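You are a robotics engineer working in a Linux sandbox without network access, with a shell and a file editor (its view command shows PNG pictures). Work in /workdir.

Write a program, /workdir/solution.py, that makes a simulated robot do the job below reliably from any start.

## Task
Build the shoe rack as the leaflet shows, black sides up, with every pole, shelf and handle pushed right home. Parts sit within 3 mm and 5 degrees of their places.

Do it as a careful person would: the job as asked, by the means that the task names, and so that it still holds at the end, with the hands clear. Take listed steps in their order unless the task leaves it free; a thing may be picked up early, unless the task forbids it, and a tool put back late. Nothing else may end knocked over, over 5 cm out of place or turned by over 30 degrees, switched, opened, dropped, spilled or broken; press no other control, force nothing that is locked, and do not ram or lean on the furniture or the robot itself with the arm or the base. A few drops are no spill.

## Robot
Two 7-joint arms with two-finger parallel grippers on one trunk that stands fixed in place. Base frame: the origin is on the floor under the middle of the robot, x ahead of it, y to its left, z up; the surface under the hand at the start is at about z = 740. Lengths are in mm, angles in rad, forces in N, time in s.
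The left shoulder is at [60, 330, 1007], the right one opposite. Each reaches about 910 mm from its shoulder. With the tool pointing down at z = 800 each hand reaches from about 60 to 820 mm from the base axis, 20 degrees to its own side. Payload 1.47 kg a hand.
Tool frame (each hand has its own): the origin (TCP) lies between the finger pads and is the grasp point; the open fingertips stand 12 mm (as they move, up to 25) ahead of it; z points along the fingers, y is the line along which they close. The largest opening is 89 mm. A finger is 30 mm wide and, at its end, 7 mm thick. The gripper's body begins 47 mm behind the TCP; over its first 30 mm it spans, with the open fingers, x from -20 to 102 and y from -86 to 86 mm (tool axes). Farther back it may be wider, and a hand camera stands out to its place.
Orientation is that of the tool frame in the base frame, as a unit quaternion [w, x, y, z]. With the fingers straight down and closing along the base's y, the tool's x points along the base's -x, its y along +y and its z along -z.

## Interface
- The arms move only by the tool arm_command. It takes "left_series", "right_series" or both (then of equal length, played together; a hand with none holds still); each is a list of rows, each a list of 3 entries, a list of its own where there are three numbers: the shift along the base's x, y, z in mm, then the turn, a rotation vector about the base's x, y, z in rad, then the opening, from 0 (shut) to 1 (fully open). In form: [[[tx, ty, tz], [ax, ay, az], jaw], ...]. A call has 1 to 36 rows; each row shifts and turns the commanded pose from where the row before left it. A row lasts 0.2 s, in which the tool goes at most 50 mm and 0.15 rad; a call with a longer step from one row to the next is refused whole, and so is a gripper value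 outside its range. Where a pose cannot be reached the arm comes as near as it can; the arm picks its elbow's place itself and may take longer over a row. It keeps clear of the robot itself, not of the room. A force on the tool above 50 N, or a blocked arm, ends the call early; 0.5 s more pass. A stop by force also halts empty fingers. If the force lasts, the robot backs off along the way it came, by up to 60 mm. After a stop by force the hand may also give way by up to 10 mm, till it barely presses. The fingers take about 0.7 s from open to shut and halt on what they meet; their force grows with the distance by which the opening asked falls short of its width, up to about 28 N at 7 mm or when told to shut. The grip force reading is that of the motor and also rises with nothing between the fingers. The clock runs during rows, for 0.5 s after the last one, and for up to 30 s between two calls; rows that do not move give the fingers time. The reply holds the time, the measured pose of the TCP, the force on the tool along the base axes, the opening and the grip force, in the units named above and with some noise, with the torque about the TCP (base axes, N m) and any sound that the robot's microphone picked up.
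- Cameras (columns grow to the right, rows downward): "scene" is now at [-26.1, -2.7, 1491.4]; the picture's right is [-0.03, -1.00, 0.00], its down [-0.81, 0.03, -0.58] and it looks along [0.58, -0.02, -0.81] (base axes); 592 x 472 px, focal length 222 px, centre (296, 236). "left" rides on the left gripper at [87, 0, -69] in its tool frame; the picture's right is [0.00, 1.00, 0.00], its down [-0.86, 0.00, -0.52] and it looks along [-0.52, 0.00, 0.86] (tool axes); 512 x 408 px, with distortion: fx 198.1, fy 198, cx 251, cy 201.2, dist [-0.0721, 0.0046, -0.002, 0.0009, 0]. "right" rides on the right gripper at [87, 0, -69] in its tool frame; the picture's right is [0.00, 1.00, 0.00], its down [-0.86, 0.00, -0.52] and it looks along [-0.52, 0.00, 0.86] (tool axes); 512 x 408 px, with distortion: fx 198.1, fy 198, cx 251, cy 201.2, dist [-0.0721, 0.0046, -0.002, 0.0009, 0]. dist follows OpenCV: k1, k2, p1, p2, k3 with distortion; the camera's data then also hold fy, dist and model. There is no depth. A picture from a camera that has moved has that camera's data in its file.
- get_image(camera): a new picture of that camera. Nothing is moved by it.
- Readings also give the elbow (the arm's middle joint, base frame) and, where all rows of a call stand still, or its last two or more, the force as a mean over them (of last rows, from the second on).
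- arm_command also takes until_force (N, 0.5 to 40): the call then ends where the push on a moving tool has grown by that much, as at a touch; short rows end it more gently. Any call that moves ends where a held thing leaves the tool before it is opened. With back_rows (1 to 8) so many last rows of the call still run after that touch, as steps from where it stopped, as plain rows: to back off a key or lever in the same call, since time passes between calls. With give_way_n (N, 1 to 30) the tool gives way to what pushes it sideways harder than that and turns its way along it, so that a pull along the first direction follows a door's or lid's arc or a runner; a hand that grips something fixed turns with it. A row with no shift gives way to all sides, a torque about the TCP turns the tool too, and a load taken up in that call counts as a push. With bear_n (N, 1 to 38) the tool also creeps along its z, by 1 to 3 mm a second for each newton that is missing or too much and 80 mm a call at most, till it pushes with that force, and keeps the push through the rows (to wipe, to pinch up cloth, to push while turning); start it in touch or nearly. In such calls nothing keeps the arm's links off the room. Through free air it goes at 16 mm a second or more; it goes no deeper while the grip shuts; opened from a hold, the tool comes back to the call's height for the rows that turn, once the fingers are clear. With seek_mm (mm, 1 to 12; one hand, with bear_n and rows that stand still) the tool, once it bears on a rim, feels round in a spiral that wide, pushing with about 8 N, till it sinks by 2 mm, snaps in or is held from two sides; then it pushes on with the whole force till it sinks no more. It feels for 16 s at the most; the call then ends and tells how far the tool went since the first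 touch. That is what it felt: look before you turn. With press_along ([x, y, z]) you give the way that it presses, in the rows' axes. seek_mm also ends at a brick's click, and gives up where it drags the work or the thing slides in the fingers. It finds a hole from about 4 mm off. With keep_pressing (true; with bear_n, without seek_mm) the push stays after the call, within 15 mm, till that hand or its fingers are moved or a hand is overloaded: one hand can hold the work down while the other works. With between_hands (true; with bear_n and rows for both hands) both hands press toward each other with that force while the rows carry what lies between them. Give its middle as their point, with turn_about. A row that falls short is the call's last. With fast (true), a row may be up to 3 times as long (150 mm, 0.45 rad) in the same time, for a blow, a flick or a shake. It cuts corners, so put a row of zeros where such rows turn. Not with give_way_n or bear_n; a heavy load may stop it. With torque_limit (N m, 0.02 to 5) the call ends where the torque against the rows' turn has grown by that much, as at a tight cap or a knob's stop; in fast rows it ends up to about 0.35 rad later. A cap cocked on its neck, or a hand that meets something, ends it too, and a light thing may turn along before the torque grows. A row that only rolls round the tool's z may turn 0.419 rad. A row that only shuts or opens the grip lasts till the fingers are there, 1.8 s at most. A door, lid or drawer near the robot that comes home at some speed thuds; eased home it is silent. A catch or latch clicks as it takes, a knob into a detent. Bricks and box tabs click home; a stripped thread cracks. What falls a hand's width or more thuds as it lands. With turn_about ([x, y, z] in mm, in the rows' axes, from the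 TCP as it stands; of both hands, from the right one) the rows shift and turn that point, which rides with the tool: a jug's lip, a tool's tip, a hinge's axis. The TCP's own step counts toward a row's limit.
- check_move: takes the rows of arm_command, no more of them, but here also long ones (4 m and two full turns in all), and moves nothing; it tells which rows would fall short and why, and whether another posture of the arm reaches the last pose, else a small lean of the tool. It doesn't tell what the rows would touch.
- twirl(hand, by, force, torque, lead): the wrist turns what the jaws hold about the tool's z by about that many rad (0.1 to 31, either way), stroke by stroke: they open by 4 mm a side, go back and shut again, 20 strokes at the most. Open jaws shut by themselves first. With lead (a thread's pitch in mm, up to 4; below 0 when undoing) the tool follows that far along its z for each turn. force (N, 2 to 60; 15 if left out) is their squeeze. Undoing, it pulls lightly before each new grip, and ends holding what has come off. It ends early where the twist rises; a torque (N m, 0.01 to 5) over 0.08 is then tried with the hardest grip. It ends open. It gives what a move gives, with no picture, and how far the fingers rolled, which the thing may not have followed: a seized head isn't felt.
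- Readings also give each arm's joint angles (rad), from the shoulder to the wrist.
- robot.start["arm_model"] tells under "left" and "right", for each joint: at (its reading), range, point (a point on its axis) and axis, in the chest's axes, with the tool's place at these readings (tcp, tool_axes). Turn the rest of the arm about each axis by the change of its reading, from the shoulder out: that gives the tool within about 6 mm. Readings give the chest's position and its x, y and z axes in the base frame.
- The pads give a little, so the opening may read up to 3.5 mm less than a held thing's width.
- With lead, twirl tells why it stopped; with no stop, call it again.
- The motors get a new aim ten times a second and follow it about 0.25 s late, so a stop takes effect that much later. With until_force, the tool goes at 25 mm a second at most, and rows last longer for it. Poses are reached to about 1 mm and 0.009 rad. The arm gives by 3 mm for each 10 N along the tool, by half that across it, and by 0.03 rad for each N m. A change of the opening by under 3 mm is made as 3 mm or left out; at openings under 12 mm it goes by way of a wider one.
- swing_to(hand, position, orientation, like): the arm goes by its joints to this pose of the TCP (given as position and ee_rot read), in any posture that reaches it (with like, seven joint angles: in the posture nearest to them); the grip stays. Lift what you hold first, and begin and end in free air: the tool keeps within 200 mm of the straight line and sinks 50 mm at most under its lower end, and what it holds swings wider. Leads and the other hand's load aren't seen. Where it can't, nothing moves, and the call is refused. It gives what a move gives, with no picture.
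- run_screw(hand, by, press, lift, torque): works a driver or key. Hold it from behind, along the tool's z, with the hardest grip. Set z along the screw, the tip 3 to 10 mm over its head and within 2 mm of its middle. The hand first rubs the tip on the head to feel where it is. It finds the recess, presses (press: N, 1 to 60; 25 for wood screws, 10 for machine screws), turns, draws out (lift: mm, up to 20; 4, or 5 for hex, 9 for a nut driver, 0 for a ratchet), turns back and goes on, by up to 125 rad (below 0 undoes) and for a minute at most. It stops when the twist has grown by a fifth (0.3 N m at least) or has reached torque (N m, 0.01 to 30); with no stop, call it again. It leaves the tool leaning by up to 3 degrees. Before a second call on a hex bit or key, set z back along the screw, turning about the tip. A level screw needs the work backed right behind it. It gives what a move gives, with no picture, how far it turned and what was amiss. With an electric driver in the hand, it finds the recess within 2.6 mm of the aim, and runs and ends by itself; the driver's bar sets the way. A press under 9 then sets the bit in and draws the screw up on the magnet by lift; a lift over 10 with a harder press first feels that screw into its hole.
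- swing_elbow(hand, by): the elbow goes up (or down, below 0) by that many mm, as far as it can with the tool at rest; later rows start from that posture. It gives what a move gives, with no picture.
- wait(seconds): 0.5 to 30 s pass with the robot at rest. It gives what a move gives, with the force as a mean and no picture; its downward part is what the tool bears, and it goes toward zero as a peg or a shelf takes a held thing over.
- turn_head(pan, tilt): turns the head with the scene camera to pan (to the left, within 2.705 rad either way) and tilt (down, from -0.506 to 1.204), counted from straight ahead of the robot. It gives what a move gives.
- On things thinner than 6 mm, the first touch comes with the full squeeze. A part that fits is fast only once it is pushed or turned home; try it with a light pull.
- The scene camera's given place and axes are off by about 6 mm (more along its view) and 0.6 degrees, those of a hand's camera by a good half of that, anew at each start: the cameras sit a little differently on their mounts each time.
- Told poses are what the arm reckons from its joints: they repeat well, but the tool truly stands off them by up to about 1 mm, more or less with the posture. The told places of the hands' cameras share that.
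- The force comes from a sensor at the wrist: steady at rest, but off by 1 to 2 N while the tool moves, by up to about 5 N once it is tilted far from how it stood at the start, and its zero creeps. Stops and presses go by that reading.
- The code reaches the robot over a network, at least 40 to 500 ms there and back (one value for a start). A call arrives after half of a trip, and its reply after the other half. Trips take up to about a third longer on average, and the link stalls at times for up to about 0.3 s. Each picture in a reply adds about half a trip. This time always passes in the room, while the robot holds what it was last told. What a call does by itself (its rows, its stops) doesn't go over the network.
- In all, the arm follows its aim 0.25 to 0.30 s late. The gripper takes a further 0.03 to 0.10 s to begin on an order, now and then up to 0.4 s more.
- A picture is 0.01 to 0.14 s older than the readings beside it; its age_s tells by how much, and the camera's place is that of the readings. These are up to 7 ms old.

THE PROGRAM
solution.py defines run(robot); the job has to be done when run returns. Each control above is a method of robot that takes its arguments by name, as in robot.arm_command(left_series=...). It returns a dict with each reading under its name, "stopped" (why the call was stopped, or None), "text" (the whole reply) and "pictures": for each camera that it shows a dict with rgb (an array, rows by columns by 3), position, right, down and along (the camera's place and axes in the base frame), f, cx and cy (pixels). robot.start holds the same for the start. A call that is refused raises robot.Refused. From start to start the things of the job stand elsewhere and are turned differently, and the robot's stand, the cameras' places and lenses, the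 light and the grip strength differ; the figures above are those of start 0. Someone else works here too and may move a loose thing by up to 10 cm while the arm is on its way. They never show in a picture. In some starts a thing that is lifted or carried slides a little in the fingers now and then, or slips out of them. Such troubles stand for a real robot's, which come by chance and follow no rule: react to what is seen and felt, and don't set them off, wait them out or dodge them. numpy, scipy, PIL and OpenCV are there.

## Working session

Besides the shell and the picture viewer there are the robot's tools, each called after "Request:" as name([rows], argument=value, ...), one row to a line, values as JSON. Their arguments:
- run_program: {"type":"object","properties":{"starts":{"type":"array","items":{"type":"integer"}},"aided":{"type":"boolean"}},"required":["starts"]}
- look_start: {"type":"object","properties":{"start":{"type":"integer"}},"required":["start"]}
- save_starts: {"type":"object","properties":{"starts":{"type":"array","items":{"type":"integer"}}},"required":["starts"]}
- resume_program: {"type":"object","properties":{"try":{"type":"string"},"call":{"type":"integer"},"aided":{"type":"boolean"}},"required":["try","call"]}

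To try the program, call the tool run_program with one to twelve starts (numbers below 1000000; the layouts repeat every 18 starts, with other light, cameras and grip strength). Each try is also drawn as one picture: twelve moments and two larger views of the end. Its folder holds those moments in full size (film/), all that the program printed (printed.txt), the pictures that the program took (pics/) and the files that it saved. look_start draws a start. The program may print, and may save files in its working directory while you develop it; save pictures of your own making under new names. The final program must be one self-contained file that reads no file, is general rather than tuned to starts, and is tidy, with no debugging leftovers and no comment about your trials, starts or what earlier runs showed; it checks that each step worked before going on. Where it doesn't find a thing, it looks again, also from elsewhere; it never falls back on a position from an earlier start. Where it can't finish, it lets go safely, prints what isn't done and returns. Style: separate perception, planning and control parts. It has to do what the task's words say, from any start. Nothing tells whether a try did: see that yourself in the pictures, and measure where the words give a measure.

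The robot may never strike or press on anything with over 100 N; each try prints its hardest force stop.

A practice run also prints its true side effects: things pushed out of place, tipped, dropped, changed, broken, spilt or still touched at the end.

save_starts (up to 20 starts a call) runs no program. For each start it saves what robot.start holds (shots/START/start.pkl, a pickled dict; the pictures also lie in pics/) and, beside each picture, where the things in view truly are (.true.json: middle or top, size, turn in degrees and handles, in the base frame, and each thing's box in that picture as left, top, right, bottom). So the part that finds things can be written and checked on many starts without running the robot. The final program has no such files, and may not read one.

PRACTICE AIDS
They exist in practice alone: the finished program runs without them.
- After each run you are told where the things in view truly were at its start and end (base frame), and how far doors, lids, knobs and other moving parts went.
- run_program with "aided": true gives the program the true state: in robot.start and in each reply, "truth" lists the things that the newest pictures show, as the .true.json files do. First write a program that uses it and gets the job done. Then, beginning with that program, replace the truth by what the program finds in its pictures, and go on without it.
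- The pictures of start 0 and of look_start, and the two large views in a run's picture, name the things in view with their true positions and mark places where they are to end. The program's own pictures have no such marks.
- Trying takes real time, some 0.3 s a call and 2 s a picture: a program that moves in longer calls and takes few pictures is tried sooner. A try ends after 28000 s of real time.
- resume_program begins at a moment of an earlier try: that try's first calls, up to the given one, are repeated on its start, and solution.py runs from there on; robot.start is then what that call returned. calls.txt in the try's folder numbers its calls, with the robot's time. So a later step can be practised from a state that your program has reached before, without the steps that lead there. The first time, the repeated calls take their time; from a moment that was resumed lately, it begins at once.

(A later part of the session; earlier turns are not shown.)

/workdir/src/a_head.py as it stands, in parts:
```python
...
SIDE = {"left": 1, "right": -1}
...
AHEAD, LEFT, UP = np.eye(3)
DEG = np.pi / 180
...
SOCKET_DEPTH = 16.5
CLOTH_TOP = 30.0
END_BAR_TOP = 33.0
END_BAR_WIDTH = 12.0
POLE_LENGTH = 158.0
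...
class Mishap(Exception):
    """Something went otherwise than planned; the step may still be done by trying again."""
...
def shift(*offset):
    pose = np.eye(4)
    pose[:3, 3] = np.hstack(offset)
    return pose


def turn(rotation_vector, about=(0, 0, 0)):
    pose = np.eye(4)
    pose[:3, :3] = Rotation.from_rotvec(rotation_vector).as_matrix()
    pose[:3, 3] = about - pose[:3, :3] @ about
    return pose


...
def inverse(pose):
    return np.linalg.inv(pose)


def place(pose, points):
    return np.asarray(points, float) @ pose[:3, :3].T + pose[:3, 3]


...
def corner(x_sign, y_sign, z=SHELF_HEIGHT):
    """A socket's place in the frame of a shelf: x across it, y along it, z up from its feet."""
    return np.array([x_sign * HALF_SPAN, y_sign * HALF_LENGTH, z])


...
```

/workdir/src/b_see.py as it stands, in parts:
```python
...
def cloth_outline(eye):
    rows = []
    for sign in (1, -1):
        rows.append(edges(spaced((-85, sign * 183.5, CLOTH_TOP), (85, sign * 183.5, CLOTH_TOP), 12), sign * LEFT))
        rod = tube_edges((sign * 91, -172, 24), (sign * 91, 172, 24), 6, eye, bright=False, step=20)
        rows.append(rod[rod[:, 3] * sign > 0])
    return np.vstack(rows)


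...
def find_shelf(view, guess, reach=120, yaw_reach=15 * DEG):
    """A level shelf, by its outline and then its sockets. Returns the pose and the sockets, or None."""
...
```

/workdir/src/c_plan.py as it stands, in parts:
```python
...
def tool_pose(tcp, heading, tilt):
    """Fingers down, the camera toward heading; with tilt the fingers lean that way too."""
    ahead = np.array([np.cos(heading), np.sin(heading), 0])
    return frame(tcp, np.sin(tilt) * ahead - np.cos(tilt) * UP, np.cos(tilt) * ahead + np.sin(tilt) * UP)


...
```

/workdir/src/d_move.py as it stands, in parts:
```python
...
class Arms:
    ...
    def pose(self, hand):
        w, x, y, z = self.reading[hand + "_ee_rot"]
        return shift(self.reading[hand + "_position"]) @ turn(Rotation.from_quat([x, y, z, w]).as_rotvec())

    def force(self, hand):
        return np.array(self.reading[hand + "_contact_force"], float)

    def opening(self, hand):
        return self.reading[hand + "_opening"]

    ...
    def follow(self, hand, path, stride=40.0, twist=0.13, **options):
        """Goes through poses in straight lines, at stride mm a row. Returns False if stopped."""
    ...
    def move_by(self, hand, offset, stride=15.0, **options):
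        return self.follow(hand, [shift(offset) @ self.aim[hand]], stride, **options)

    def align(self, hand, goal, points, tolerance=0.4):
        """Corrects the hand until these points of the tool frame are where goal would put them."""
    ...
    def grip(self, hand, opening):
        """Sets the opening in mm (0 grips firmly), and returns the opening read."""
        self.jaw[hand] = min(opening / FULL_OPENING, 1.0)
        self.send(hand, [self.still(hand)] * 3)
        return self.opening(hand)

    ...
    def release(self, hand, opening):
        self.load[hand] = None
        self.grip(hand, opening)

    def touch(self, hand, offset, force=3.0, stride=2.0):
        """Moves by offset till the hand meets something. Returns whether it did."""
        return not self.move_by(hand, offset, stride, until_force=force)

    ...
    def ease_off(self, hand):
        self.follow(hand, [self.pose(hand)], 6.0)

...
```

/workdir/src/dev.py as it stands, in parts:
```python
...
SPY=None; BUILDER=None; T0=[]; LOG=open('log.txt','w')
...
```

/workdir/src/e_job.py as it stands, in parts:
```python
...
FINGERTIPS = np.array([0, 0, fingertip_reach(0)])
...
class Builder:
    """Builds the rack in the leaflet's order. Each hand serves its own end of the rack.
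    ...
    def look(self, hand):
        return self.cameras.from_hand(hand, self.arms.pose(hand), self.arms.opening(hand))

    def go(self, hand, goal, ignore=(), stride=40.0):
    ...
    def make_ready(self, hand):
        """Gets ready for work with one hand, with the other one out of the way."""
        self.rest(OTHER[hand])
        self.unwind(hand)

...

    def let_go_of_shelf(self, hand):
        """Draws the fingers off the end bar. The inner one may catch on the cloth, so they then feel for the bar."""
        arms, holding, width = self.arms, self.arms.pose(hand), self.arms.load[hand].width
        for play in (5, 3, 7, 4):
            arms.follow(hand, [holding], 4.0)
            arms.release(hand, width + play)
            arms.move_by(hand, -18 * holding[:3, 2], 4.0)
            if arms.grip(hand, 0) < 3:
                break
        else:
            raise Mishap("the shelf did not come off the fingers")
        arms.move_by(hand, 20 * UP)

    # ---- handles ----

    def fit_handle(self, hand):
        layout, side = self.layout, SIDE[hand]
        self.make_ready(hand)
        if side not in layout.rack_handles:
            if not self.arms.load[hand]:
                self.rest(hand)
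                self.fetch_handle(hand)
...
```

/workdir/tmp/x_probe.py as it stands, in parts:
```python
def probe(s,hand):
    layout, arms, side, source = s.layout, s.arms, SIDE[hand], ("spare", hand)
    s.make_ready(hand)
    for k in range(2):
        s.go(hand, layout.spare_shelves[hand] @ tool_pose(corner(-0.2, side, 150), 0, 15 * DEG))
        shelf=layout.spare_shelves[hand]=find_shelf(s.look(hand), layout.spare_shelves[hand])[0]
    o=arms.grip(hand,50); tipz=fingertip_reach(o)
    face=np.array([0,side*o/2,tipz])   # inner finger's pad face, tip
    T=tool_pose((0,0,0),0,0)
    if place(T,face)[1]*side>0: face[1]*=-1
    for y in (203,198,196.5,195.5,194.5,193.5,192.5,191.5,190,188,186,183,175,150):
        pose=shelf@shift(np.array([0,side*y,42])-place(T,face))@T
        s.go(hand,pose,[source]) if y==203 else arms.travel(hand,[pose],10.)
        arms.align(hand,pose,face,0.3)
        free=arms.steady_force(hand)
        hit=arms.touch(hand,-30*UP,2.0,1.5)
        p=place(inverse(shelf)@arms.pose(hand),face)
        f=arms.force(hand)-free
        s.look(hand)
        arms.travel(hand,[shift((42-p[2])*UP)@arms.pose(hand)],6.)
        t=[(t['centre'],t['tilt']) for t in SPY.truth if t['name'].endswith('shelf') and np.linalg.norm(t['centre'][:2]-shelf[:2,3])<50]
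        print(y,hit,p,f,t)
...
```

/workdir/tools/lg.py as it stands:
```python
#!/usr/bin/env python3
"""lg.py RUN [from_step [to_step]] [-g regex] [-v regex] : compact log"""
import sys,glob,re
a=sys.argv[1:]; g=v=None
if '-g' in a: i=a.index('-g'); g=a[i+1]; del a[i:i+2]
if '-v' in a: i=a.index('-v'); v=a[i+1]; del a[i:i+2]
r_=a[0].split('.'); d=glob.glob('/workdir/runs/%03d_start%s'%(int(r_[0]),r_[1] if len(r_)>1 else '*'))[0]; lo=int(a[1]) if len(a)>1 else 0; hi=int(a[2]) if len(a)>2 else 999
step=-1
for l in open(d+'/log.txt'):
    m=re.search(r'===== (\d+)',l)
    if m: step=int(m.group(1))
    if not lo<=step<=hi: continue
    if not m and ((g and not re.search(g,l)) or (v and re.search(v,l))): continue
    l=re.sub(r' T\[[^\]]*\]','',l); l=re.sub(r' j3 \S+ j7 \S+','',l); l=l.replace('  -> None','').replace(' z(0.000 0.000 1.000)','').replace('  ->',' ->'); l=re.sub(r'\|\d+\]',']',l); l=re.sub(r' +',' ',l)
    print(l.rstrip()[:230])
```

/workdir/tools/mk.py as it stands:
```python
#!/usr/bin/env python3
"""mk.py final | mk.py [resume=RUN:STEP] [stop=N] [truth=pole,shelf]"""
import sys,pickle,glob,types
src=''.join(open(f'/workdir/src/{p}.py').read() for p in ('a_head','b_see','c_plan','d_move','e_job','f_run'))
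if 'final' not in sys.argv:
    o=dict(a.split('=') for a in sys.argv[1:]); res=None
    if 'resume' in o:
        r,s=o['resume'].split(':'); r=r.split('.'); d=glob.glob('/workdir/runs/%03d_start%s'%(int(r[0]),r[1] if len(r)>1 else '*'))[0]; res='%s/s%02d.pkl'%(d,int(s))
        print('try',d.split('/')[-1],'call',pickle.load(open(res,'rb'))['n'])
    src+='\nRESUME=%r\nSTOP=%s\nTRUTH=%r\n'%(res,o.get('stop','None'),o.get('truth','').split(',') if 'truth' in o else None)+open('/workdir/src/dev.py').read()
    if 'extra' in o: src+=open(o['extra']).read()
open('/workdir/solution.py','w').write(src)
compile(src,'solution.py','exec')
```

View /workdir/tmp/m.png

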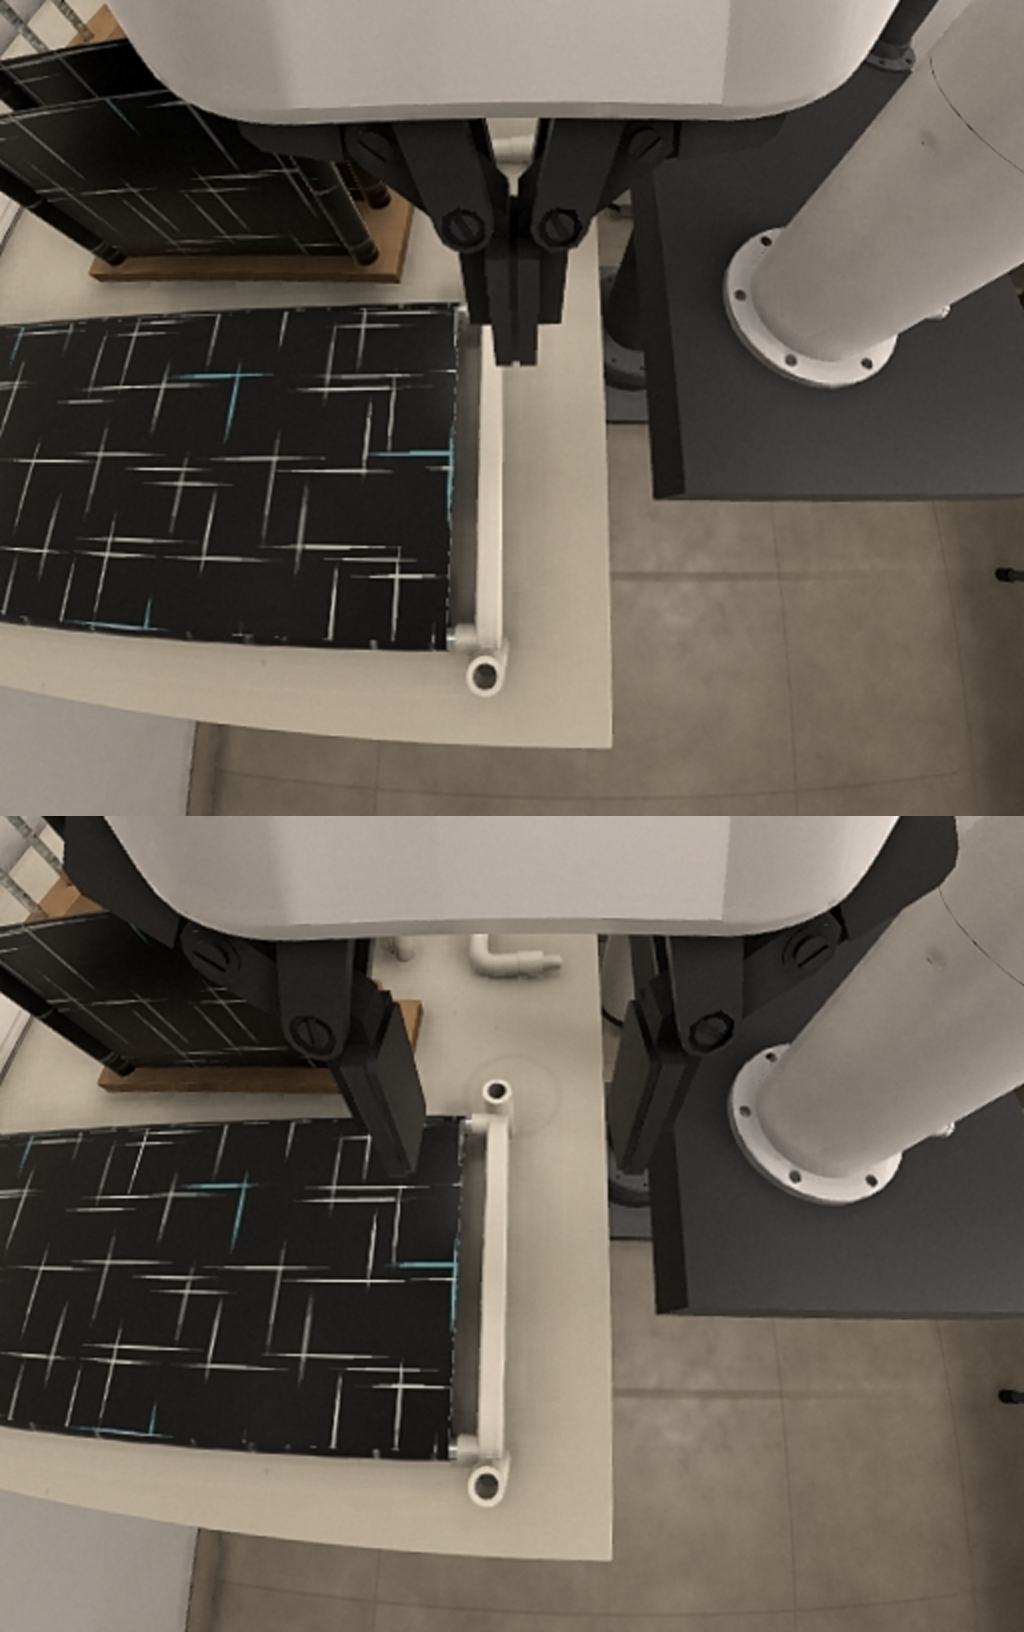

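```bash
cd /workdir; sed -i 's/^    s.make_ready(hand)$/    s.make_ready(hand); arms.grip(hand,60)/' tmp/x_probe.py; tools/mk.py stop=3 extra=tmp/x_probe.py
```

```text
(no output)
```

Request:
run_program(starts=[98], aided=true)

```text
start 98: the program ran to its end; ended at 197 s after 152 calls; force stops 0; side effects: none; picture: runs/060_start98/film.png
truly, at the start (base frame, mm): cloth shelf middle [476.0, -22.0, 763.0], turned -90.0 degrees; cloth shelf middle [481.0, 455.0, 763.0], turned -178.0 degrees; cloth shelf middle [501.0, -504.0, 763.0], turned 2.0 degrees; steel pole middle [715.0, 141.0, 825.0], turned -98.0 degrees; steel pole middle [710.0, 90.0, 825.0], turned -98.0 degrees; steel pole middle [701.0, 44.0, 825.0], turned -98.0 degrees; steel pole middle [694.0, -7.0, 825.0], turned -98.0 degrees; sleeved panel middle [475.0, 251.0, 812.0], turned -92.0 degrees; sleeved panel middle [551.0, -276.0, 812.0], turned -89.0 degrees; steel pole middle [687.0, -56.0, 825.0], turned -98.0 degrees; steel pole middle [683.0, -104.0, 825.0], turned -98.0 degrees; steel pole middle [677.0, -158.0, 825.0], turned -98.0 degrees; steel pole middle [670.0, -205.0, 825.0], turned -98.0 degrees; sleeved panel middle [476.0, 301.0, 812.0], turned -92.0 degrees; sleeved panel middle [552.0, -326.0, 812.0], turned -89.0 degrees; rack handle middle [285.0, 97.0, 748.0], turned 3.0 degrees
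truly, at the end (base frame, mm): cloth shelf middle [476.0, -22.0, 763.0], turned -90.0 degrees; cloth shelf middle [483.0, 455.0, 763.0], turned -178.0 degrees; cloth shelf middle [501.0, -504.0, 763.0], turned 2.0 degrees; steel pole middle [715.0, 141.0, 825.0], turned -98.0 degrees; steel pole middle [710.0, 90.0, 825.0], turned -98.0 degrees; steel pole middle [701.0, 44.0, 825.0], turned -98.0 degrees; steel pole middle [694.0, -7.0, 825.0], turned -98.0 degrees; sleeved panel middle [475.0, 251.0, 812.0], turned -92.0 degrees; sleeved panel middle [551.0, -276.0, 812.0], turned -89.0 degrees; steel pole middle [687.0, -56.0, 825.0], turned -98.0 degrees; steel pole middle [683.0, -104.0, 825.0], turned -98.0 degrees; steel pole middle [677.0, -158.0, 825.0], turned -98.0 degrees; steel pole middle [670.0, -205.0, 825.0], turned -98.0 degrees; sleeved panel middle [476.0, 301.0, 812.0], turned -92.0 degrees; sleeved panel middle [552.0, -326.0, 812.0], turned -89.0 degrees; rack handle middle [285.0, 97.0, 748.0], turned 3.0 degrees
203 True [ -0.5 203.2  36.5] [-0.5 -0.3  0.9] [([481.0, 455.0, 763.0], 0)]
198 True [ -0.  198.3  36.3] [-0.1  0.4  0.7] [([481.0, 455.0, 763.0], 0)]
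196.5 True [  0.2 196.3  27.5] [-0.4 -0.2  0.7] [([481.0, 455.0, 763.0], 0)]
195.5 True [  0.1 195.   27.5] [-0.2 -0.7  0.4] [([482.0, 455.0, 763.0], 0)]
194.5 True [  0.2 194.5  27.4] [0.5 0.  0.1] [([482.0, 455.0, 763.0], 0)]
193.5 True [ -0.3 193.8  27.5] [ 0.1 -0.1  0.7] [([482.0, 455.0, 763.0], 0)]
192.5 True [ -0.6 193.   27.5] [-0.1  0.2  0.1] [([482.0, 455.0, 763.0], 0)]
191.5 True [  0.6 190.9  27.3] [-0.3  0.1  0.6] [([482.0, 455.0, 763.0], 0)]
190 True [  0.4 189.5  27.4] [0.4 0.  0.5] [([483.0, 455.0, 763.0], 0)]
188 True [  0.2 187.8  34.2] [0.3 0.  1. ] [([483.0, 455.0, 763.0], 0)]
186 True [ -0.4 186.5  35.1] [0.1 0.  0.9] [([483.0, 455.0, 763.0], 0)]
183 True [ -0.1 183.1  35.4] [-0.4 -0.1  0.5] [([483.0, 455.0, 763.0], 0)]
175 True [ -0.1 174.6  35.3] [0.2 0.1 0.4] [([483.0, 455.0, 763.0], 0)]
150 True [ -0.4 149.4  36.1] [-0.3  0.2  0.1] [([483.0, 455.0, 763.0], 0)]
NOT DONE []
calls 152 clock 197.2 cpu 4
```

```bash
cd /workdir; sed -i 's/for y in (203,198,196.5,195.5,194.5,193.5,192.5,191.5,190,188,186,183,175,150):/for y in (203,214,216,217,218,220,221,222,223,224,225,227,229):/; s/-30\*UP,2.0,1.5/-42*UP,2.0,1.5/' tmp/x_probe.py; tools/mk.py stop=3 extra=tmp/x_probe.py
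```

```text
(no output)
```

Request:
run_program(starts=[98], aided=true)

```text
start 98: the program ran to its end; ended at 221 s after 148 calls; force stops 0; side effects: none; picture: runs/061_start98/film.png
truly, at the start (base frame, mm): cloth shelf middle [476.0, -22.0, 763.0], turned -90.0 degrees; cloth shelf middle [481.0, 455.0, 763.0], turned -178.0 degrees; cloth shelf middle [501.0, -504.0, 763.0], turned 2.0 degrees; steel pole middle [715.0, 141.0, 825.0], turned -98.0 degrees; steel pole middle [710.0, 90.0, 825.0], turned -98.0 degrees; steel pole middle [701.0, 44.0, 825.0], turned -98.0 degrees; steel pole middle [694.0, -7.0, 825.0], turned -98.0 degrees; sleeved panel middle [475.0, 251.0, 812.0], turned -92.0 degrees; sleeved panel middle [551.0, -276.0, 812.0], turned -89.0 degrees; steel pole middle [687.0, -56.0, 825.0], turned -98.0 degrees; steel pole middle [683.0, -104.0, 825.0], turned -98.0 degrees; steel pole middle [677.0, -158.0, 825.0], turned -98.0 degrees; steel pole middle [670.0, -205.0, 825.0], turned -98.0 degrees; sleeved panel middle [476.0, 301.0, 812.0], turned -92.0 degrees; sleeved panel middle [552.0, -326.0, 812.0], turned -89.0 degrees; rack handle middle [285.0, 97.0, 748.0], turned 3.0 degrees
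truly, at the end (base frame, mm): cloth shelf middle [476.0, -22.0, 763.0], turned -90.0 degrees; cloth shelf middle [483.0, 455.0, 763.0], turned -178.0 degrees; cloth shelf middle [501.0, -504.0, 763.0], turned 2.0 degrees; steel pole middle [715.0, 141.0, 825.0], turned -98.0 degrees; steel pole middle [710.0, 90.0, 825.0], turned -98.0 degrees; steel pole middle [701.0, 44.0, 825.0], turned -98.0 degrees; steel pole middle [694.0, -7.0, 825.0], turned -98.0 degrees; sleeved panel middle [475.0, 251.0, 812.0], turned -92.0 degrees; sleeved panel middle [551.0, -276.0, 812.0], turned -89.0 degrees; steel pole middle [687.0, -56.0, 825.0], turned -98.0 degrees; steel pole middle [683.0, -104.0, 825.0], turned -98.0 degrees; steel pole middle [677.0, -158.0, 825.0], turned -98.0 degrees; steel pole middle [670.0, -205.0, 825.0], turned -98.0 degrees; sleeved panel middle [476.0, 301.0, 812.0], turned -92.0 degrees; sleeved panel middle [552.0, -326.0, 812.0], turned -89.0 degrees; rack handle middle [285.0, 97.0, 748.0], turned 3.0 degrees
203 True [ -0.1 202.8  36.5] [-0.4  0.   0.3] [([481.0, 455.0, 763.0], 0)]
214 True [  0.3 213.9  36.5] [-0.2 -0.3  1. ] [([481.0, 455.0, 763.0], 0)]
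216 True [ -0.4 215.8  34.7] [-0.3  0.   0.4] [([482.0, 455.0, 763.0], 0)]
217 True [ -0.3 216.8  28.6] [-0.5 -0.3  0.8] [([482.0, 455.0, 763.0], 0)]
218 True [ -0.3 218.   28.8] [-0.4  0.2 -0.1] [([482.0, 455.0, 763.0], 0)]
220 True [  0.  219.8  28.5] [-1.  -0.5  1.7] [([483.0, 455.0, 763.0], 0)]
221 True [ -0.5 219.8  28.7] [-0.3  0.4  0.6] [([483.0, 455.0, 763.0], 0)]
222 True [ -0.6 222.5   2.5] [-0.3  0.1  1.1] [([483.0, 455.0, 763.0], 0)]
223 True [  0.2 223.    2.4] [-0.3  0.   0.4] [([483.0, 455.0, 763.0], 0)]
224 True [  0.2 223.4   2.5] [-0.5 -0.3  0.5] [([483.0, 455.0, 763.0], 0)]
225 True [  0.3 224.7   2.5] [-0.2 -0.5  0.6] [([483.0, 455.0, 763.0], 0)]
227 True [ -1.  227.4   2.5] [-0.4  0.5 -0.2] [([483.0, 455.0, 763.0], 0)]
229 True [  0.1 228.2   2.6] [-0.1 -0.6  0.4] [([483.0, 455.0, 763.0], 0)]
NOT DONE []
calls 148 clock 220.7 cpu 4
```

```bash
cd /workdir; cat > tmp/x_probe.py <<'EOF'

def probe(s,hand):
    layout, arms, side, source = s.layout, s.arms, SIDE[hand], ("spare", hand)
    s.make_ready(hand)
    def tr():
        s.look(hand)
        t=min([t for t in SPY.truth if t['name'].endswith('shelf')],key=lambda t:np.linalg.norm(t['centre'][:2]-shelf[:2,3]))
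        return (t['centre'][2],t['tilt'],t['foot_top_z'])
    for lean,back in itertools.product((18,15,12,9),(-1.0,0,1.5)):
        arms.grip(hand,60)
        s.go(hand, layout.spare_shelves[hand] @ tool_pose(corner(-0.2, side, 150), 0, 15 * DEG))
        shelf=layout.spare_shelves[hand]=find_shelf(s.look(hand), layout.spare_shelves[hand])[0]
        hold=turn(-side * lean * DEG * AHEAD, corner(0, side, 30)) @ tool_pose(corner(0, side, 24), 0, 0) @ shift(-FINGERTIPS)
        hover = shelf @ hold @ shift(-22 * UP)
        arms.grip(hand, 23); s.go(hand, hover, [source]); arms.align(hand, hover, FINGERTIPS, 0.6)
        arms.touch(hand, 30 * hover[:3, 2], 2.0)
        p=place(inverse(shelf) @ arms.pose(hand), FINGERTIPS)
        if back: arms.move_by(hand,-back*hover[:3,2])
        w=arms.grip(hand,0); f=arms.force(hand); p2=place(inverse(shelf) @ arms.pose(hand), FINGERTIPS)
        base=arms.pose(hand)
        arms.move_by(hand,40*UP,8.); a=tr(); w2=arms.opening(hand)
        arms.follow(hand,[base],8.); arms.grip(hand,w+5); arms.move_by(hand,-18*hover[:3,2],4.); b=tr()
        stuck=b[0]>766
        print(lean,back,'touch',p[1:],'closed',p2[1:],w,w2,f,'lifted',a,'STUCK' if stuck else '')
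        if stuck:
            arms.follow(hand,[base],4.)
            up=turn(side*lean*DEG*shelf[:3,0],place(shelf,corner(0,side,33)))@base
            arms.follow(hand,[up],4.,0.05); arms.move_by(hand,18*UP,4.); print('   upright',tr())
        arms.move_by(hand,30*UP)
_steps=Builder.steps
Builder.steps=lambda s:_steps(s)[:2]+[('probe',lambda h:probe(s,h),('left',))]
EOF
tools/mk.py stop=3 extra=tmp/x_probe.py
```

```text
(no output)
```

Request:
run_program(starts=[98,76], aided=true)

```text
start 98: the program ran to its end; ended at 364 s after 247 calls; force stops 0; side effects: none; picture: runs/062_start98/film.png
truly, at the start (base frame, mm): cloth shelf middle [476.0, -22.0, 763.0], turned -90.0 degrees; cloth shelf middle [481.0, 455.0, 763.0], turned -178.0 degrees; cloth shelf middle [501.0, -504.0, 763.0], turned 2.0 degrees; steel pole middle [715.0, 141.0, 825.0], turned -98.0 degrees; steel pole middle [710.0, 90.0, 825.0], turned -98.0 degrees; steel pole middle [701.0, 44.0, 825.0], turned -98.0 degrees; steel pole middle [694.0, -7.0, 825.0], turned -98.0 degrees; sleeved panel middle [475.0, 251.0, 812.0], turned -92.0 degrees; sleeved panel middle [551.0, -276.0, 812.0], turned -89.0 degrees; steel pole middle [687.0, -56.0, 825.0], turned -98.0 degrees; steel pole middle [683.0, -104.0, 825.0], turned -98.0 degrees; steel pole middle [677.0, -158.0, 825.0], turned -98.0 degrees; steel pole middle [670.0, -205.0, 825.0], turned -98.0 degrees; sleeved panel middle [476.0, 301.0, 812.0], turned -92.0 degrees; sleeved panel middle [552.0, -326.0, 812.0], turned -89.0 degrees; rack handle middle [285.0, 97.0, 748.0], turned 3.0 degrees
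truly, at the end (base frame, mm): cloth shelf middle [476.0, -22.0, 763.0], turned -90.0 degrees; cloth shelf middle [484.0, 439.0, 763.0], turned 177.0 degrees; cloth shelf middle [501.0, -504.0, 763.0], turned 2.0 degrees; steel pole middle [715.0, 141.0, 825.0], turned -98.0 degrees; steel pole middle [710.0, 90.0, 825.0], turned -98.0 degrees; steel pole middle [701.0, 44.0, 825.0], turned -98.0 degrees; steel pole middle [694.0, -7.0, 825.0], turned -98.0 degrees; sleeved panel middle [475.0, 251.0, 812.0], turned -92.0 degrees; sleeved panel middle [551.0, -276.0, 812.0], turned -89.0 degrees; steel pole middle [687.0, -56.0, 825.0], turned -98.0 degrees; steel pole middle [683.0, -104.0, 825.0], turned -98.0 degrees; steel pole middle [677.0, -158.0, 825.0], turned -98.0 degrees; steel pole middle [670.0, -205.0, 825.0], turned -98.0 degrees; sleeved panel middle [476.0, 301.0, 812.0], turned -92.0 degrees; sleeved panel middle [552.0, -326.0, 812.0], turned -89.0 degrees; rack handle middle [285.0, 97.0, 748.0], turned 3.0 degrees
18 -1.0 touch [199.8  19.9] closed [199.5  19.8] 16.0 16.0 [ 1.2 -0.4  2.6] lifted (802.0, 0, [778.0, 825.0]) 
18 0 touch [200.1  19.7] closed [200.4  19.8] 16.0 16.0 [0.1 0.  0.3] lifted (803.0, 0, [780.0, 826.0]) 
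18 1.5 touch [199.   20.1] closed [200.2  21. ] 15.7 15.7 [ 0.4 -0.4  0.3] lifted (804.0, 0, [781.0, 827.0]) 
15 -1.0 touch [200.5  20.7] closed [199.8  20.9] 15.1 15.1 [ 0.3 -0.1  4. ] lifted (804.0, 0, [779.0, 829.0]) 
15 0 touch [200.4  20.8] closed [200.6  20.8] 15.1 15.1 [-1.  -1.1  2.6] lifted (803.0, 0, [780.0, 826.0]) 
15 1.5 touch [201.1  20.8] closed [201.2  21.9] 14.8 14.8 [-0.2 -0.1  1.6] lifted (806.0, 1, [781.0, 832.0]) 
12 -1.0 touch [201.3  21.7] closed [200.5  21.7] 14.3 14.0 [ 0.1 -0.5  4.2] lifted (803.0, 0, [779.0, 827.0]) 
12 0 touch [200.9  21.8] closed [201.4  22.2] 14.0 14.0 [-0.4 -0.6  0.8] lifted (806.0, 1, [780.0, 831.0]) 
12 1.5 touch [200.9  21.8] closed [202.   22.7] 14.0 14.0 [-1.3 -0.7  1.8] lifted (806.0, 1, [780.0, 832.0]) 
9 -1.0 touch [201.9  22.8] closed [201.6  22.8] 13.7 13.2 [-0.6  0.   3.8] lifted (802.0, 0, [779.0, 826.0]) 
9 0 touch [201.6  23.1] closed [202.   23.3] 13.2 13.2 [ 0.5 -0.2  0.3] lifted (805.0, 1, [780.0, 831.0]) 
9 1.5 touch [202.2  22.6] closed [202.6  24.1] 13.2 13.2 [-0.6  0.2  0.1] lifted (804.0, 0, [781.0, 827.0]) 
NOT DONE []
calls 247 clock 363.6 cpu 8

start 76: the program ran to its end; ended at 406 s after 243 calls; force stops 0; side effects: none; picture: runs/062_start76/film.png
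truly, at the start (base frame, mm): cloth shelf middle [484.0, -45.0, 763.0], turned -90.0 degrees; cloth shelf middle [480.0, 466.0, 763.0], turned 1.0 degrees; cloth shelf middle [490.0, -511.0, 763.0], turned 0.0 degrees; steel pole middle [683.0, 123.0, 825.0], turned -93.0 degrees; steel pole middle [683.0, 73.0, 825.0], turned -93.0 degrees; steel pole middle [678.0, 26.0, 825.0], turned -92.0 degrees; steel pole middle [676.0, -25.0, 825.0], turned -92.0 degrees; sleeved panel middle [494.0, 240.0, 812.0], turned -98.0 degrees; sleeved panel middle [458.0, -301.0, 812.0], turned -91.0 degrees; steel pole middle [674.0, -75.0, 825.0], turned -92.0 degrees; steel pole middle [675.0, -123.0, 825.0], turned -92.0 degrees; steel pole middle [673.0, -177.0, 825.0], turned -93.0 degrees; steel pole middle [671.0, -225.0, 825.0], turned -92.0 degrees; sleeved panel middle [501.0, 289.0, 812.0], turned -98.0 degrees; sleeved panel middle [457.0, -351.0, 812.0], turned -91.0 degrees; rack handle middle [294.0, 96.0, 748.0], turned -4.0 degrees
truly, at the end (base frame, mm): cloth shelf middle [484.0, -45.0, 763.0], turned -90.0 degrees; cloth shelf middle [490.0, 478.0, 763.0], turned 3.0 degrees; cloth shelf middle [490.0, -511.0, 763.0], turned 0.0 degrees; steel pole middle [683.0, 123.0, 825.0], turned -93.0 degrees; steel pole middle [683.0, 73.0, 825.0], turned -93.0 degrees; steel pole middle [678.0, 26.0, 825.0], turned -92.0 degrees; steel pole middle [676.0, -25.0, 825.0], turned -92.0 degrees; sleeved panel middle [494.0, 240.0, 812.0], turned -98.0 degrees; sleeved panel middle [458.0, -301.0, 812.0], turned -91.0 degrees; steel pole middle [674.0, -75.0, 825.0], turned -92.0 degrees; steel pole middle [675.0, -123.0, 825.0], turned -92.0 degrees; steel pole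 middle [673.0, -177.0, 825.0], turned -93.0 degrees; steel pole middle [671.0, -225.0, 825.0], turned -92.0 degrees; sleeved panel middle [501.0, 289.0, 812.0], turned -98.0 degrees; sleeved panel middle [457.0, -351.0, 812.0], turned -91.0 degrees; rack handle middle [294.0, 96.0, 748.0], turned -4.0 degrees
18 -1.0 touch [199.7  19.9] closed [198.8  20. ] 16.1 16.1 [ 1.4 -0.6  6. ] lifted (804.0, 1, [779.0, 830.0]) 
18 0 touch [199.4  20.1] closed [200.7  20.4] 16.1 16.1 [0.8 0.6 2.5] lifted (806.0, 1, [780.0, 832.0]) 
18 1.5 touch [200.1  19.9] closed [201.   21.5] 15.6 15.6 [1.1 0.6 1.7] lifted (806.0, 1, [780.0, 833.0]) 
15 -1.0 touch [201.1  21. ] closed [200.4  20.9] 15.1 14.9 [ 1.4 -0.3  5.5] lifted (804.0, 1, [779.0, 830.0]) 
15 0 touch [201.2  21. ] closed [201.5  21.1] 14.9 14.9 [0.3 0.2 1.5] lifted (806.0, 1, [780.0, 833.0]) 
15 1.5 touch [201.3  21. ] closed [201.6  22.3] 14.9 14.9 [0.9 0.4 0.5] lifted (806.0, 1, [781.0, 832.0]) 
12 -1.0 touch [201.6  22.1] closed [201.5  22. ] 13.9 13.9 [0.3 0.6 4.7] lifted (803.0, 0, [779.0, 827.0]) 
12 0 touch [201.   21.9] closed [201.3  22.4] 13.9 13.9 [ 1.  -0.2 -0.2] lifted (805.0, 1, [780.0, 831.0]) 
12 1.5 touch [201.3  21.8] closed [201.9  23.3] 13.9 13.9 [0.2 0.3 2.4] lifted (804.0, 0, [780.0, 827.0]) 
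9 -1.0 touch [201.2  23.2] closed [200.8  23.3] 13.2 13.2 [ 0.4 -0.3  3.8] lifted (804.0, 1, [779.0, 830.0]) 
9 0 touch [201.5  23.2] closed [202.   23.4] 13.2 13.2 [0.2 0.3 1.7] lifted (804.0, 0, [780.0, 828.0]) 
9 1.5 touch [201.1  23.2] closed [202.3  24.1] 13.2 13.2 [0.5 0.5 0.1] lifted (805.0, 0, [781.0, 829.0]) 
NOT DONE []
calls 243 clock 405.7 cpu 8
```

```bash
cd /workdir; cat > solution.py <<'EOF'
import numpy as np, cv2
def run(robot):
    def pic(n):
        r=robot.wait(seconds=0.6)
        g=robot.get_image(camera='left'); cv2.imwrite('p%s.png'%n,g['pictures']['left']['rgb'][:,:,::-1])
        t=[(t['centre'],t['tilt'],t.get('foot_top_z')) for t in g['truth'] if t['name'].endswith('shelf') and abs(t['centre'][1])<200]
        print(n,r['left_position'],r['left_opening'],r['left_contact_force'],r['left_wrist_torque'],t)
    def mv(d,j,n=1,a=0): return robot.arm_command(left_series=[[[x/n for x in d],[a/n,0,0],j/89]]*n+[[[0,0,0],[0,0,0],j/89]]*2,turn_about=[0,-5,-12])
    pic(0)
    mv([0,0,0],19,4,0.196); pic(1)
    mv([0,0,12],19,4); pic(2)
    mv([0,0,-12],19,4); mv([0,0,0],19,4,0.15); pic(3)
    mv([0,0,12],19,4); pic(4)
EOF
```

```text
(no output)
```

Request:
resume_program(try="055_start98", call=259, aided=true)

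```text
start 98: the program ran to its end; ended at 449 s after 15 calls; force stops 0; side effects: sr shelf is still touched; picture: runs/063_start98/film.png
truly, at the start (base frame, mm): cloth shelf middle [476.0, -22.0, 763.0], turned -90.0 degrees; cloth shelf middle [481.0, 455.0, 763.0], turned -178.0 degrees; cloth shelf middle [501.0, -504.0, 763.0], turned 2.0 degrees; steel pole middle [715.0, 141.0, 825.0], turned -98.0 degrees; steel pole middle [710.0, 90.0, 825.0], turned -98.0 degrees; steel pole middle [701.0, 44.0, 825.0], turned -98.0 degrees; steel pole middle [694.0, -7.0, 825.0], turned -98.0 degrees; sleeved panel middle [475.0, 251.0, 812.0], turned -92.0 degrees; sleeved panel middle [551.0, -276.0, 812.0], turned -89.0 degrees; steel pole middle [687.0, -56.0, 825.0], turned -98.0 degrees; steel pole middle [683.0, -104.0, 825.0], turned -98.0 degrees; steel pole middle [677.0, -158.0, 825.0], turned -98.0 degrees; steel pole middle [670.0, -205.0, 825.0], turned -98.0 degrees; sleeved panel middle [476.0, 301.0, 812.0], turned -92.0 degrees; sleeved panel middle [552.0, -326.0, 812.0], turned -89.0 degrees; rack handle middle [285.0, 97.0, 748.0], turned 3.0 degrees
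truly, at the end (base frame, mm): cloth shelf middle [479.0, -27.0, 763.0], turned -89.0 degrees; cloth shelf middle [479.0, -26.0, 949.0], turned 91.0 degrees; cloth shelf middle [501.0, -504.0, 763.0], turned 2.0 degrees; steel pole middle [715.0, 140.0, 825.0], turned -98.0 degrees; steel pole middle [711.0, 90.0, 825.0], turned -98.0 degrees; sleeved panel middle [477.0, 174.0, 846.0], turned -90.0 degrees; sleeved panel middle [481.0, -229.0, 846.0], turned -89.0 degrees; steel pole middle [677.0, -157.0, 825.0], turned -98.0 degrees; steel pole middle [670.0, -205.0, 825.0], turned -98.0 degrees; sleeved panel middle [476.0, 301.0, 812.0], turned -92.0 degrees; sleeved panel middle [552.0, -326.0, 812.0], turned -89.0 degrees; rack handle middle [285.0, 97.0, 748.0], turned 3.0 degrees; rack handle middle [308.0, -156.0, 748.0], turned 1.0 degrees; peg board middle [475.0, 276.0, 760.0], turned -92.0 degrees; pole block middle [693.0, -31.0, 760.0], turned -98.0 degrees; peg board middle [551.0, -301.0, 760.0], turned -89.0 degrees
0 [477.2, 181.8, 966.5] 19.3 [-0.2, -0.3, -0.6] [0.12, 0.0, 0.0] [([479.0, -27.0, 763.0], 0, [740.0, 786.0]), ([479.0, -28.0, 944.0], 0, [921.0, 968.0])]
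1 [477.7, 179.8, 966.8] 19.3 [-0.4, 0.2, -1.5] [-0.04, 0.0, -0.01] [([479.0, -27.0, 763.0], 0, [740.0, 786.0]), ([479.0, -27.0, 944.0], 0, [921.0, 968.0])]
2 [477.5, 179.8, 979.1] 19.3 [0.4, -0.4, -0.3] [0.06, 0.07, 0.0] [([479.0, -27.0, 763.0], 0, [740.0, 786.0]), ([479.0, -27.0, 944.0], 0, [921.0, 968.0])]
3 [477.8, 177.0, 970.0] 19.3 [0.2, 0.0, 3.8] [-1.06, 0.19, -0.03] [([479.0, -27.0, 763.0], 0, [740.0, 786.0]), ([480.0, -27.0, 944.0], 0, [921.0, 968.0])]
4 [477.4, 177.7, 980.0] 19.3 [-0.1, -0.1, -0.1] [-0.43, 0.01, -0.04] [([479.0, -27.0, 763.0], 0, [740.0, 786.0]), ([479.0, -26.0, 949.0], 1, [921.0, 978.0])]
```

```bash
cd /workdir; cp -r src tmp/src_bak6; python3 - <<'EOF'
import re
p='src/e_job.py'; s=open(p).read()
a=s.index('    def let_go_of_shelf'); b=s.index('    # ---- handles ----')
s=s[:a]+'''    def let_go_of_shelf(self, hand):
        """Draws the fingers off the end bar, and feels that it stays behind.

        A leaning finger can jam between the bar and the cloth, so the hand first comes upright.
        """
        arms, tool, load = self.arms, self.arms.pose(hand), self.arms.load[hand]
        shelf = tool @ load.pose
        lean = np.arcsin(tool[:3, 2] @ shelf[:3, 1])
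        upright = turn(-lean * shelf[:3, 0], place(shelf, (0, SIDE[hand] * CLOTH_END, CLOTH_TOP))) @ tool
        arms.ease_off(hand)
        for play in (5, 14, 28):
            arms.release(hand, load.width + play)
            arms.follow(hand, [upright, shift(18 * UP) @ upright], 4.0, 0.05)
            if arms.grip(hand, 0) < 3:
                arms.move_by(hand, 20 * UP)
                return
        arms.release(hand, 60)
        raise Mishap("the shelf did not come off the fingers")

'''+s[b:]
open(p,'w').write(s)
p='src/a_head.py'; s=open(p).read()
s=s.replace("CLOTH_TOP = 30.0\n","CLOTH_TOP = 30.0\nCLOTH_END = 183.5\n"); open(p,'w').write(s)
p='src/b_see.py'; s=open(p).read()
s=s.replace("sign * 183.5","sign * CLOTH_END"); open(p,'w').write(s)
EOF
grep -n "CLOTH_END" src/*.py; tools/lg.py 54.94 2 2 | cut -c1-200 | head -70
```

```text
src/a_head.py:30:CLOTH_END = 183.5
src/b_see.py:132:        rows.append(edges(spaced((-85, sign * CLOTH_END, CLOTH_TOP), (85, sign * CLOTH_END, CLOTH_TOP), 12), sign * LEFT))
src/e_job.py:537:        upright = turn(-lean * shelf[:3, 0], place(shelf, (0, SIDE[hand] * CLOTH_END, CLOTH_TOP))) @ tool
[30] ===== 2 checking the right camera
[30] route [(300, 395, 1180)] gap 96 stretch 454
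[31] travel left at <300.5 393.9 1180.9 y14.82 z(0.001 -0.006 -1.000)> F[ 0.5 -0.7 0.3] o0.0 sw13
[32] grip -> 0.000 right at <300.3 -482.7 1180.5 y-32.27 z(-0.001 -0.004 -1.000)> F[ 0. 0.1 -0.1] o0.0 sw8
[32] route [(442, -139, 1021)] gap 175 stretch 469
[33] travel right at <370.9 -310.2 1101.3 y-3.10 z(0.178 0.033 -0.983)> F[-0.1 0. 0. ] o0.0 sw-8
[34] travel right at <441.9 -138.5 1021.9 y26.78 z(0.307 0.154 -0.939)> F[-0.2 -0.5 -0.5] o0.0 sw-10
[35] view 35 right
[35] find_on_table -> (<490.0 -38.0 740.0 y0.24>, 0.832)
[35] find_shelf_outline -> (<492.8 -29.3 740.0 y0.20>, 0.565)
[35] find_sockets -> {(-1, 1):[384.1 173.6 786. ], (1, 1):[593.9 174.5 786. ]}
[35] find_shelf -> (<489.9 -28.9 740.0 y0.26>, {(-1, 1):[384.1 173.6 786. ], (1, 1):[593.9 174.5 786. ]})
[35] route [(490, -230, 968)] gap 89 stretch 417
[36] travel right at <458.3 -169.5 1004.1 y-5.27 z(0.271 0.028 -0.962)> F[ 0.2 -0.1 -0.3] o0.0 sw-12
[37] travel right at <474.0 -200.7 986.9 y-36.14 z(0.169 -0.061 -0.984)> F[-0.4 -0.1 -0.1] o0.0 sw-10
[38] travel right at <490.2 -230.9 967.9 y-66.80 z(0.034 -0.082 -0.996)> F[ 0. 0.1 -0.2] o0.0 sw-4
[39] view 39 right
[39] find_on_table -> (<494.1 -64.7 740.0 y0.19>, 0.581)
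[39] find_shelf_outline -> (<493.9 -51.9 740.0 y0.20>, 0.405)
[39] find_sockets -> {(-1, -1):[ 386.5 -255.3 786. ], (1, 1):[595.2 160.6 786. ], (1, -1):[ 596.5 -254.6 786. ]}
[39] find_shelf -> (<491.7 -51.6 740.0 y0.12>, {(-1, -1):[ 386.5 -255.3 786. ], (1, 1):[595.2 160.6 786. ], (1, -1):[ 596.5 -254.6 786. ]})
[39] route [(492, -196, 968)] gap 89 stretch 426
[40] travel right at <489.7 -223.2 968.2 y-33.64 z(0.072 -0.047 -0.996)> F[-0.2 -0.4 -0.3] o0.0 sw-5
[41] travel right at <490.8 -216.3 968.2 y-1.14 z(0.086 -0.003 -0.996)> F[ 0. 0.1 -0.1] o0.0 sw-5
[42] travel right at <491.4 -209.5 968.4 y31.82 z(0.074 0.048 -0.996)> F[-0.5 -0.1 0.1] o0.0 sw-4
[43] travel right at <491.8 -203.0 968.6 y64.90 z(0.038 0.078 -0.996)> F[-0.1 0. 0. ] o0.0 sw-3
[44] travel right at <492.1 -196.3 968.4 y97.88 z(-0.009 0.084 -0.996)> F[ 0. -0.2 -0.2] o0.0 sw-2
[45] view 45 right
[45] find_on_table -> (<473.6 -54.0 740.0 y0.23>, 0.553)
[45] find_shelf_outline -> (<474.2 -38.2 740.0 y0.30>, 0.347)
[45] find_sockets -> {(-1, -1):[ 373.6 -242.1 786. ], (1, -1):[ 583.7 -241.3 786. ]}
[45] find_shelf -> (<477.9 -38.7 740.0 y0.22>, {(-1, -1):[ 373.6 -242.1 786. ], (1, -1):[ 583.7 -241.3 786. ]})
[45] route [(414, -278, 943)] gap 46 stretch 426
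[46] travel right at <453.5 -236.4 955.7 y72.89 z(0.163 0.304 -0.938)> F[-0.1 0. -0.2] o0.0 sw-6
[47] travel right at <413.7 -277.7 941.5 y46.14 z(0.402 0.418 -0.815)> F[0.2 0.1 0. ] o0.0 sw-5
[48] view 48 right
[48] find_on_table -> (<483.1 -49.8 740.0 y0.10>, 0.704)
[48] find_shelf_outline -> (<482.5 -16.2 740.0 y0.15>, 0.422)
[48] find_sockets -> {(-1, 1):[379.1 186.4 786. ]}
[48] find_shelf
[48] route [(485, -241, 949)] gap 46 stretch 405
[49] travel right at <449.9 -259.2 945.9 y23.02 z(0.253 0.178 -0.951)> F[ 0.1 -0.1 -0.1] o0.0 sw-15
[50] travel right at <485.2 -240.8 948.6 y2.06 z(0.006 -0.002 -1.000)> F[ 0.2 0. -0.1] o0.0 sw-7
[51] view 51 right
[51] find_on_table -> (<495.5 -54.6 740.0 y0.22>, 0.703)
[51] find_shelf_outline -> (<495.4 -40.8 740.0 y0.12>, 0.454)
[51] find_sockets -> {(1, -1):[ 598.3 -243.7 786. ]}
[51] find_shelf
[51] EXC Mishap('too few sockets of the base shelf were seen')
[51] ===== 2 checking the right camera
[51] route [(300, -479, 1180)] gap 71 stretch 468
[52] travel right at <300.0 -478.1 1180.4 y-31.43 z(0.006 -0.002 -1.000)> F[-0.2 -0.6 -0.5] o0.0 sw-13
[53] grip -> 0.000 right at <300.4 -477.7 1180.2 y-31.43 z(0.003 -0.003 -1.000)> F[-0.1 -0.2 -0.3] o0.0 sw-14
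[53] route [(437, -133, 1021)] gap 177 stretch 468
[54] travel right at <368.5 -304.4 1100.5 y-2.16 z(0.176 0.035 -0.984)> F[-0.1 0.3 -0.2] o0.0 sw-32
[55] travel right at <436.2 -131.9 1021.7 y27.71 z(0.303 0.162 -0.939)> F[-0.3 -0.2 -0.3] o0.0 sw-30
[56] >> right hand out of reach, approached as far as the arm can: row 1
[56] raise_elbow right at <436.9 -131.9 1021.7 y27.71 z(0.303 0.162 -0.939)> F[ 0. -0.3 -0.4] o0.0 sw-8
[57] view 57 right
[57] find_on_table -> (<490.7 -38.3 740.0 y0.21>, 0.785)
[57] find_shelf_outline -> (<493.7 -29.4 740.0 y0.24>, 0.553)
[57] find_sockets -> {(-1, 1):[384.8 173.3 786. ], (1, 1):[594.6 174.5 786. ]}
[57] find_shelf -> (<490.9 -29.1 740.0 y0.33>, {(-1, 1):[384.8 173.3 786. ], (1, 1):[594.6 174.5 786. ]})
[57] route [(491, -231, 968)] gap 88 stretch 418
[58] travel right at <454.9 -164.1 1004.2 y-4.56 z(0.269 0.030 -0.963)> F[-0.3 -0.3 0. ] o0.0 sw-10
[59] travel right at <472.7 -196.8 985.1 y-36.27 z(0.165 -0.060 -0.984)> F[-0.3 0. -0.5] o0.0 sw-8
[60] travel right at <490.6 -229.6 967.3 y-67.33 z(0.038 -0.083 -0.996)> F[-0.4 -0.2 -0.3] o0.0 sw-4
[61] view 61 right
[61] find_on_table -> (<493.5 -64.7 740.0 y0.12>, 0.590)
[61] find_shelf_outline -> (<493.4 -51.9 740.0 y0.12>, 0.410)
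```

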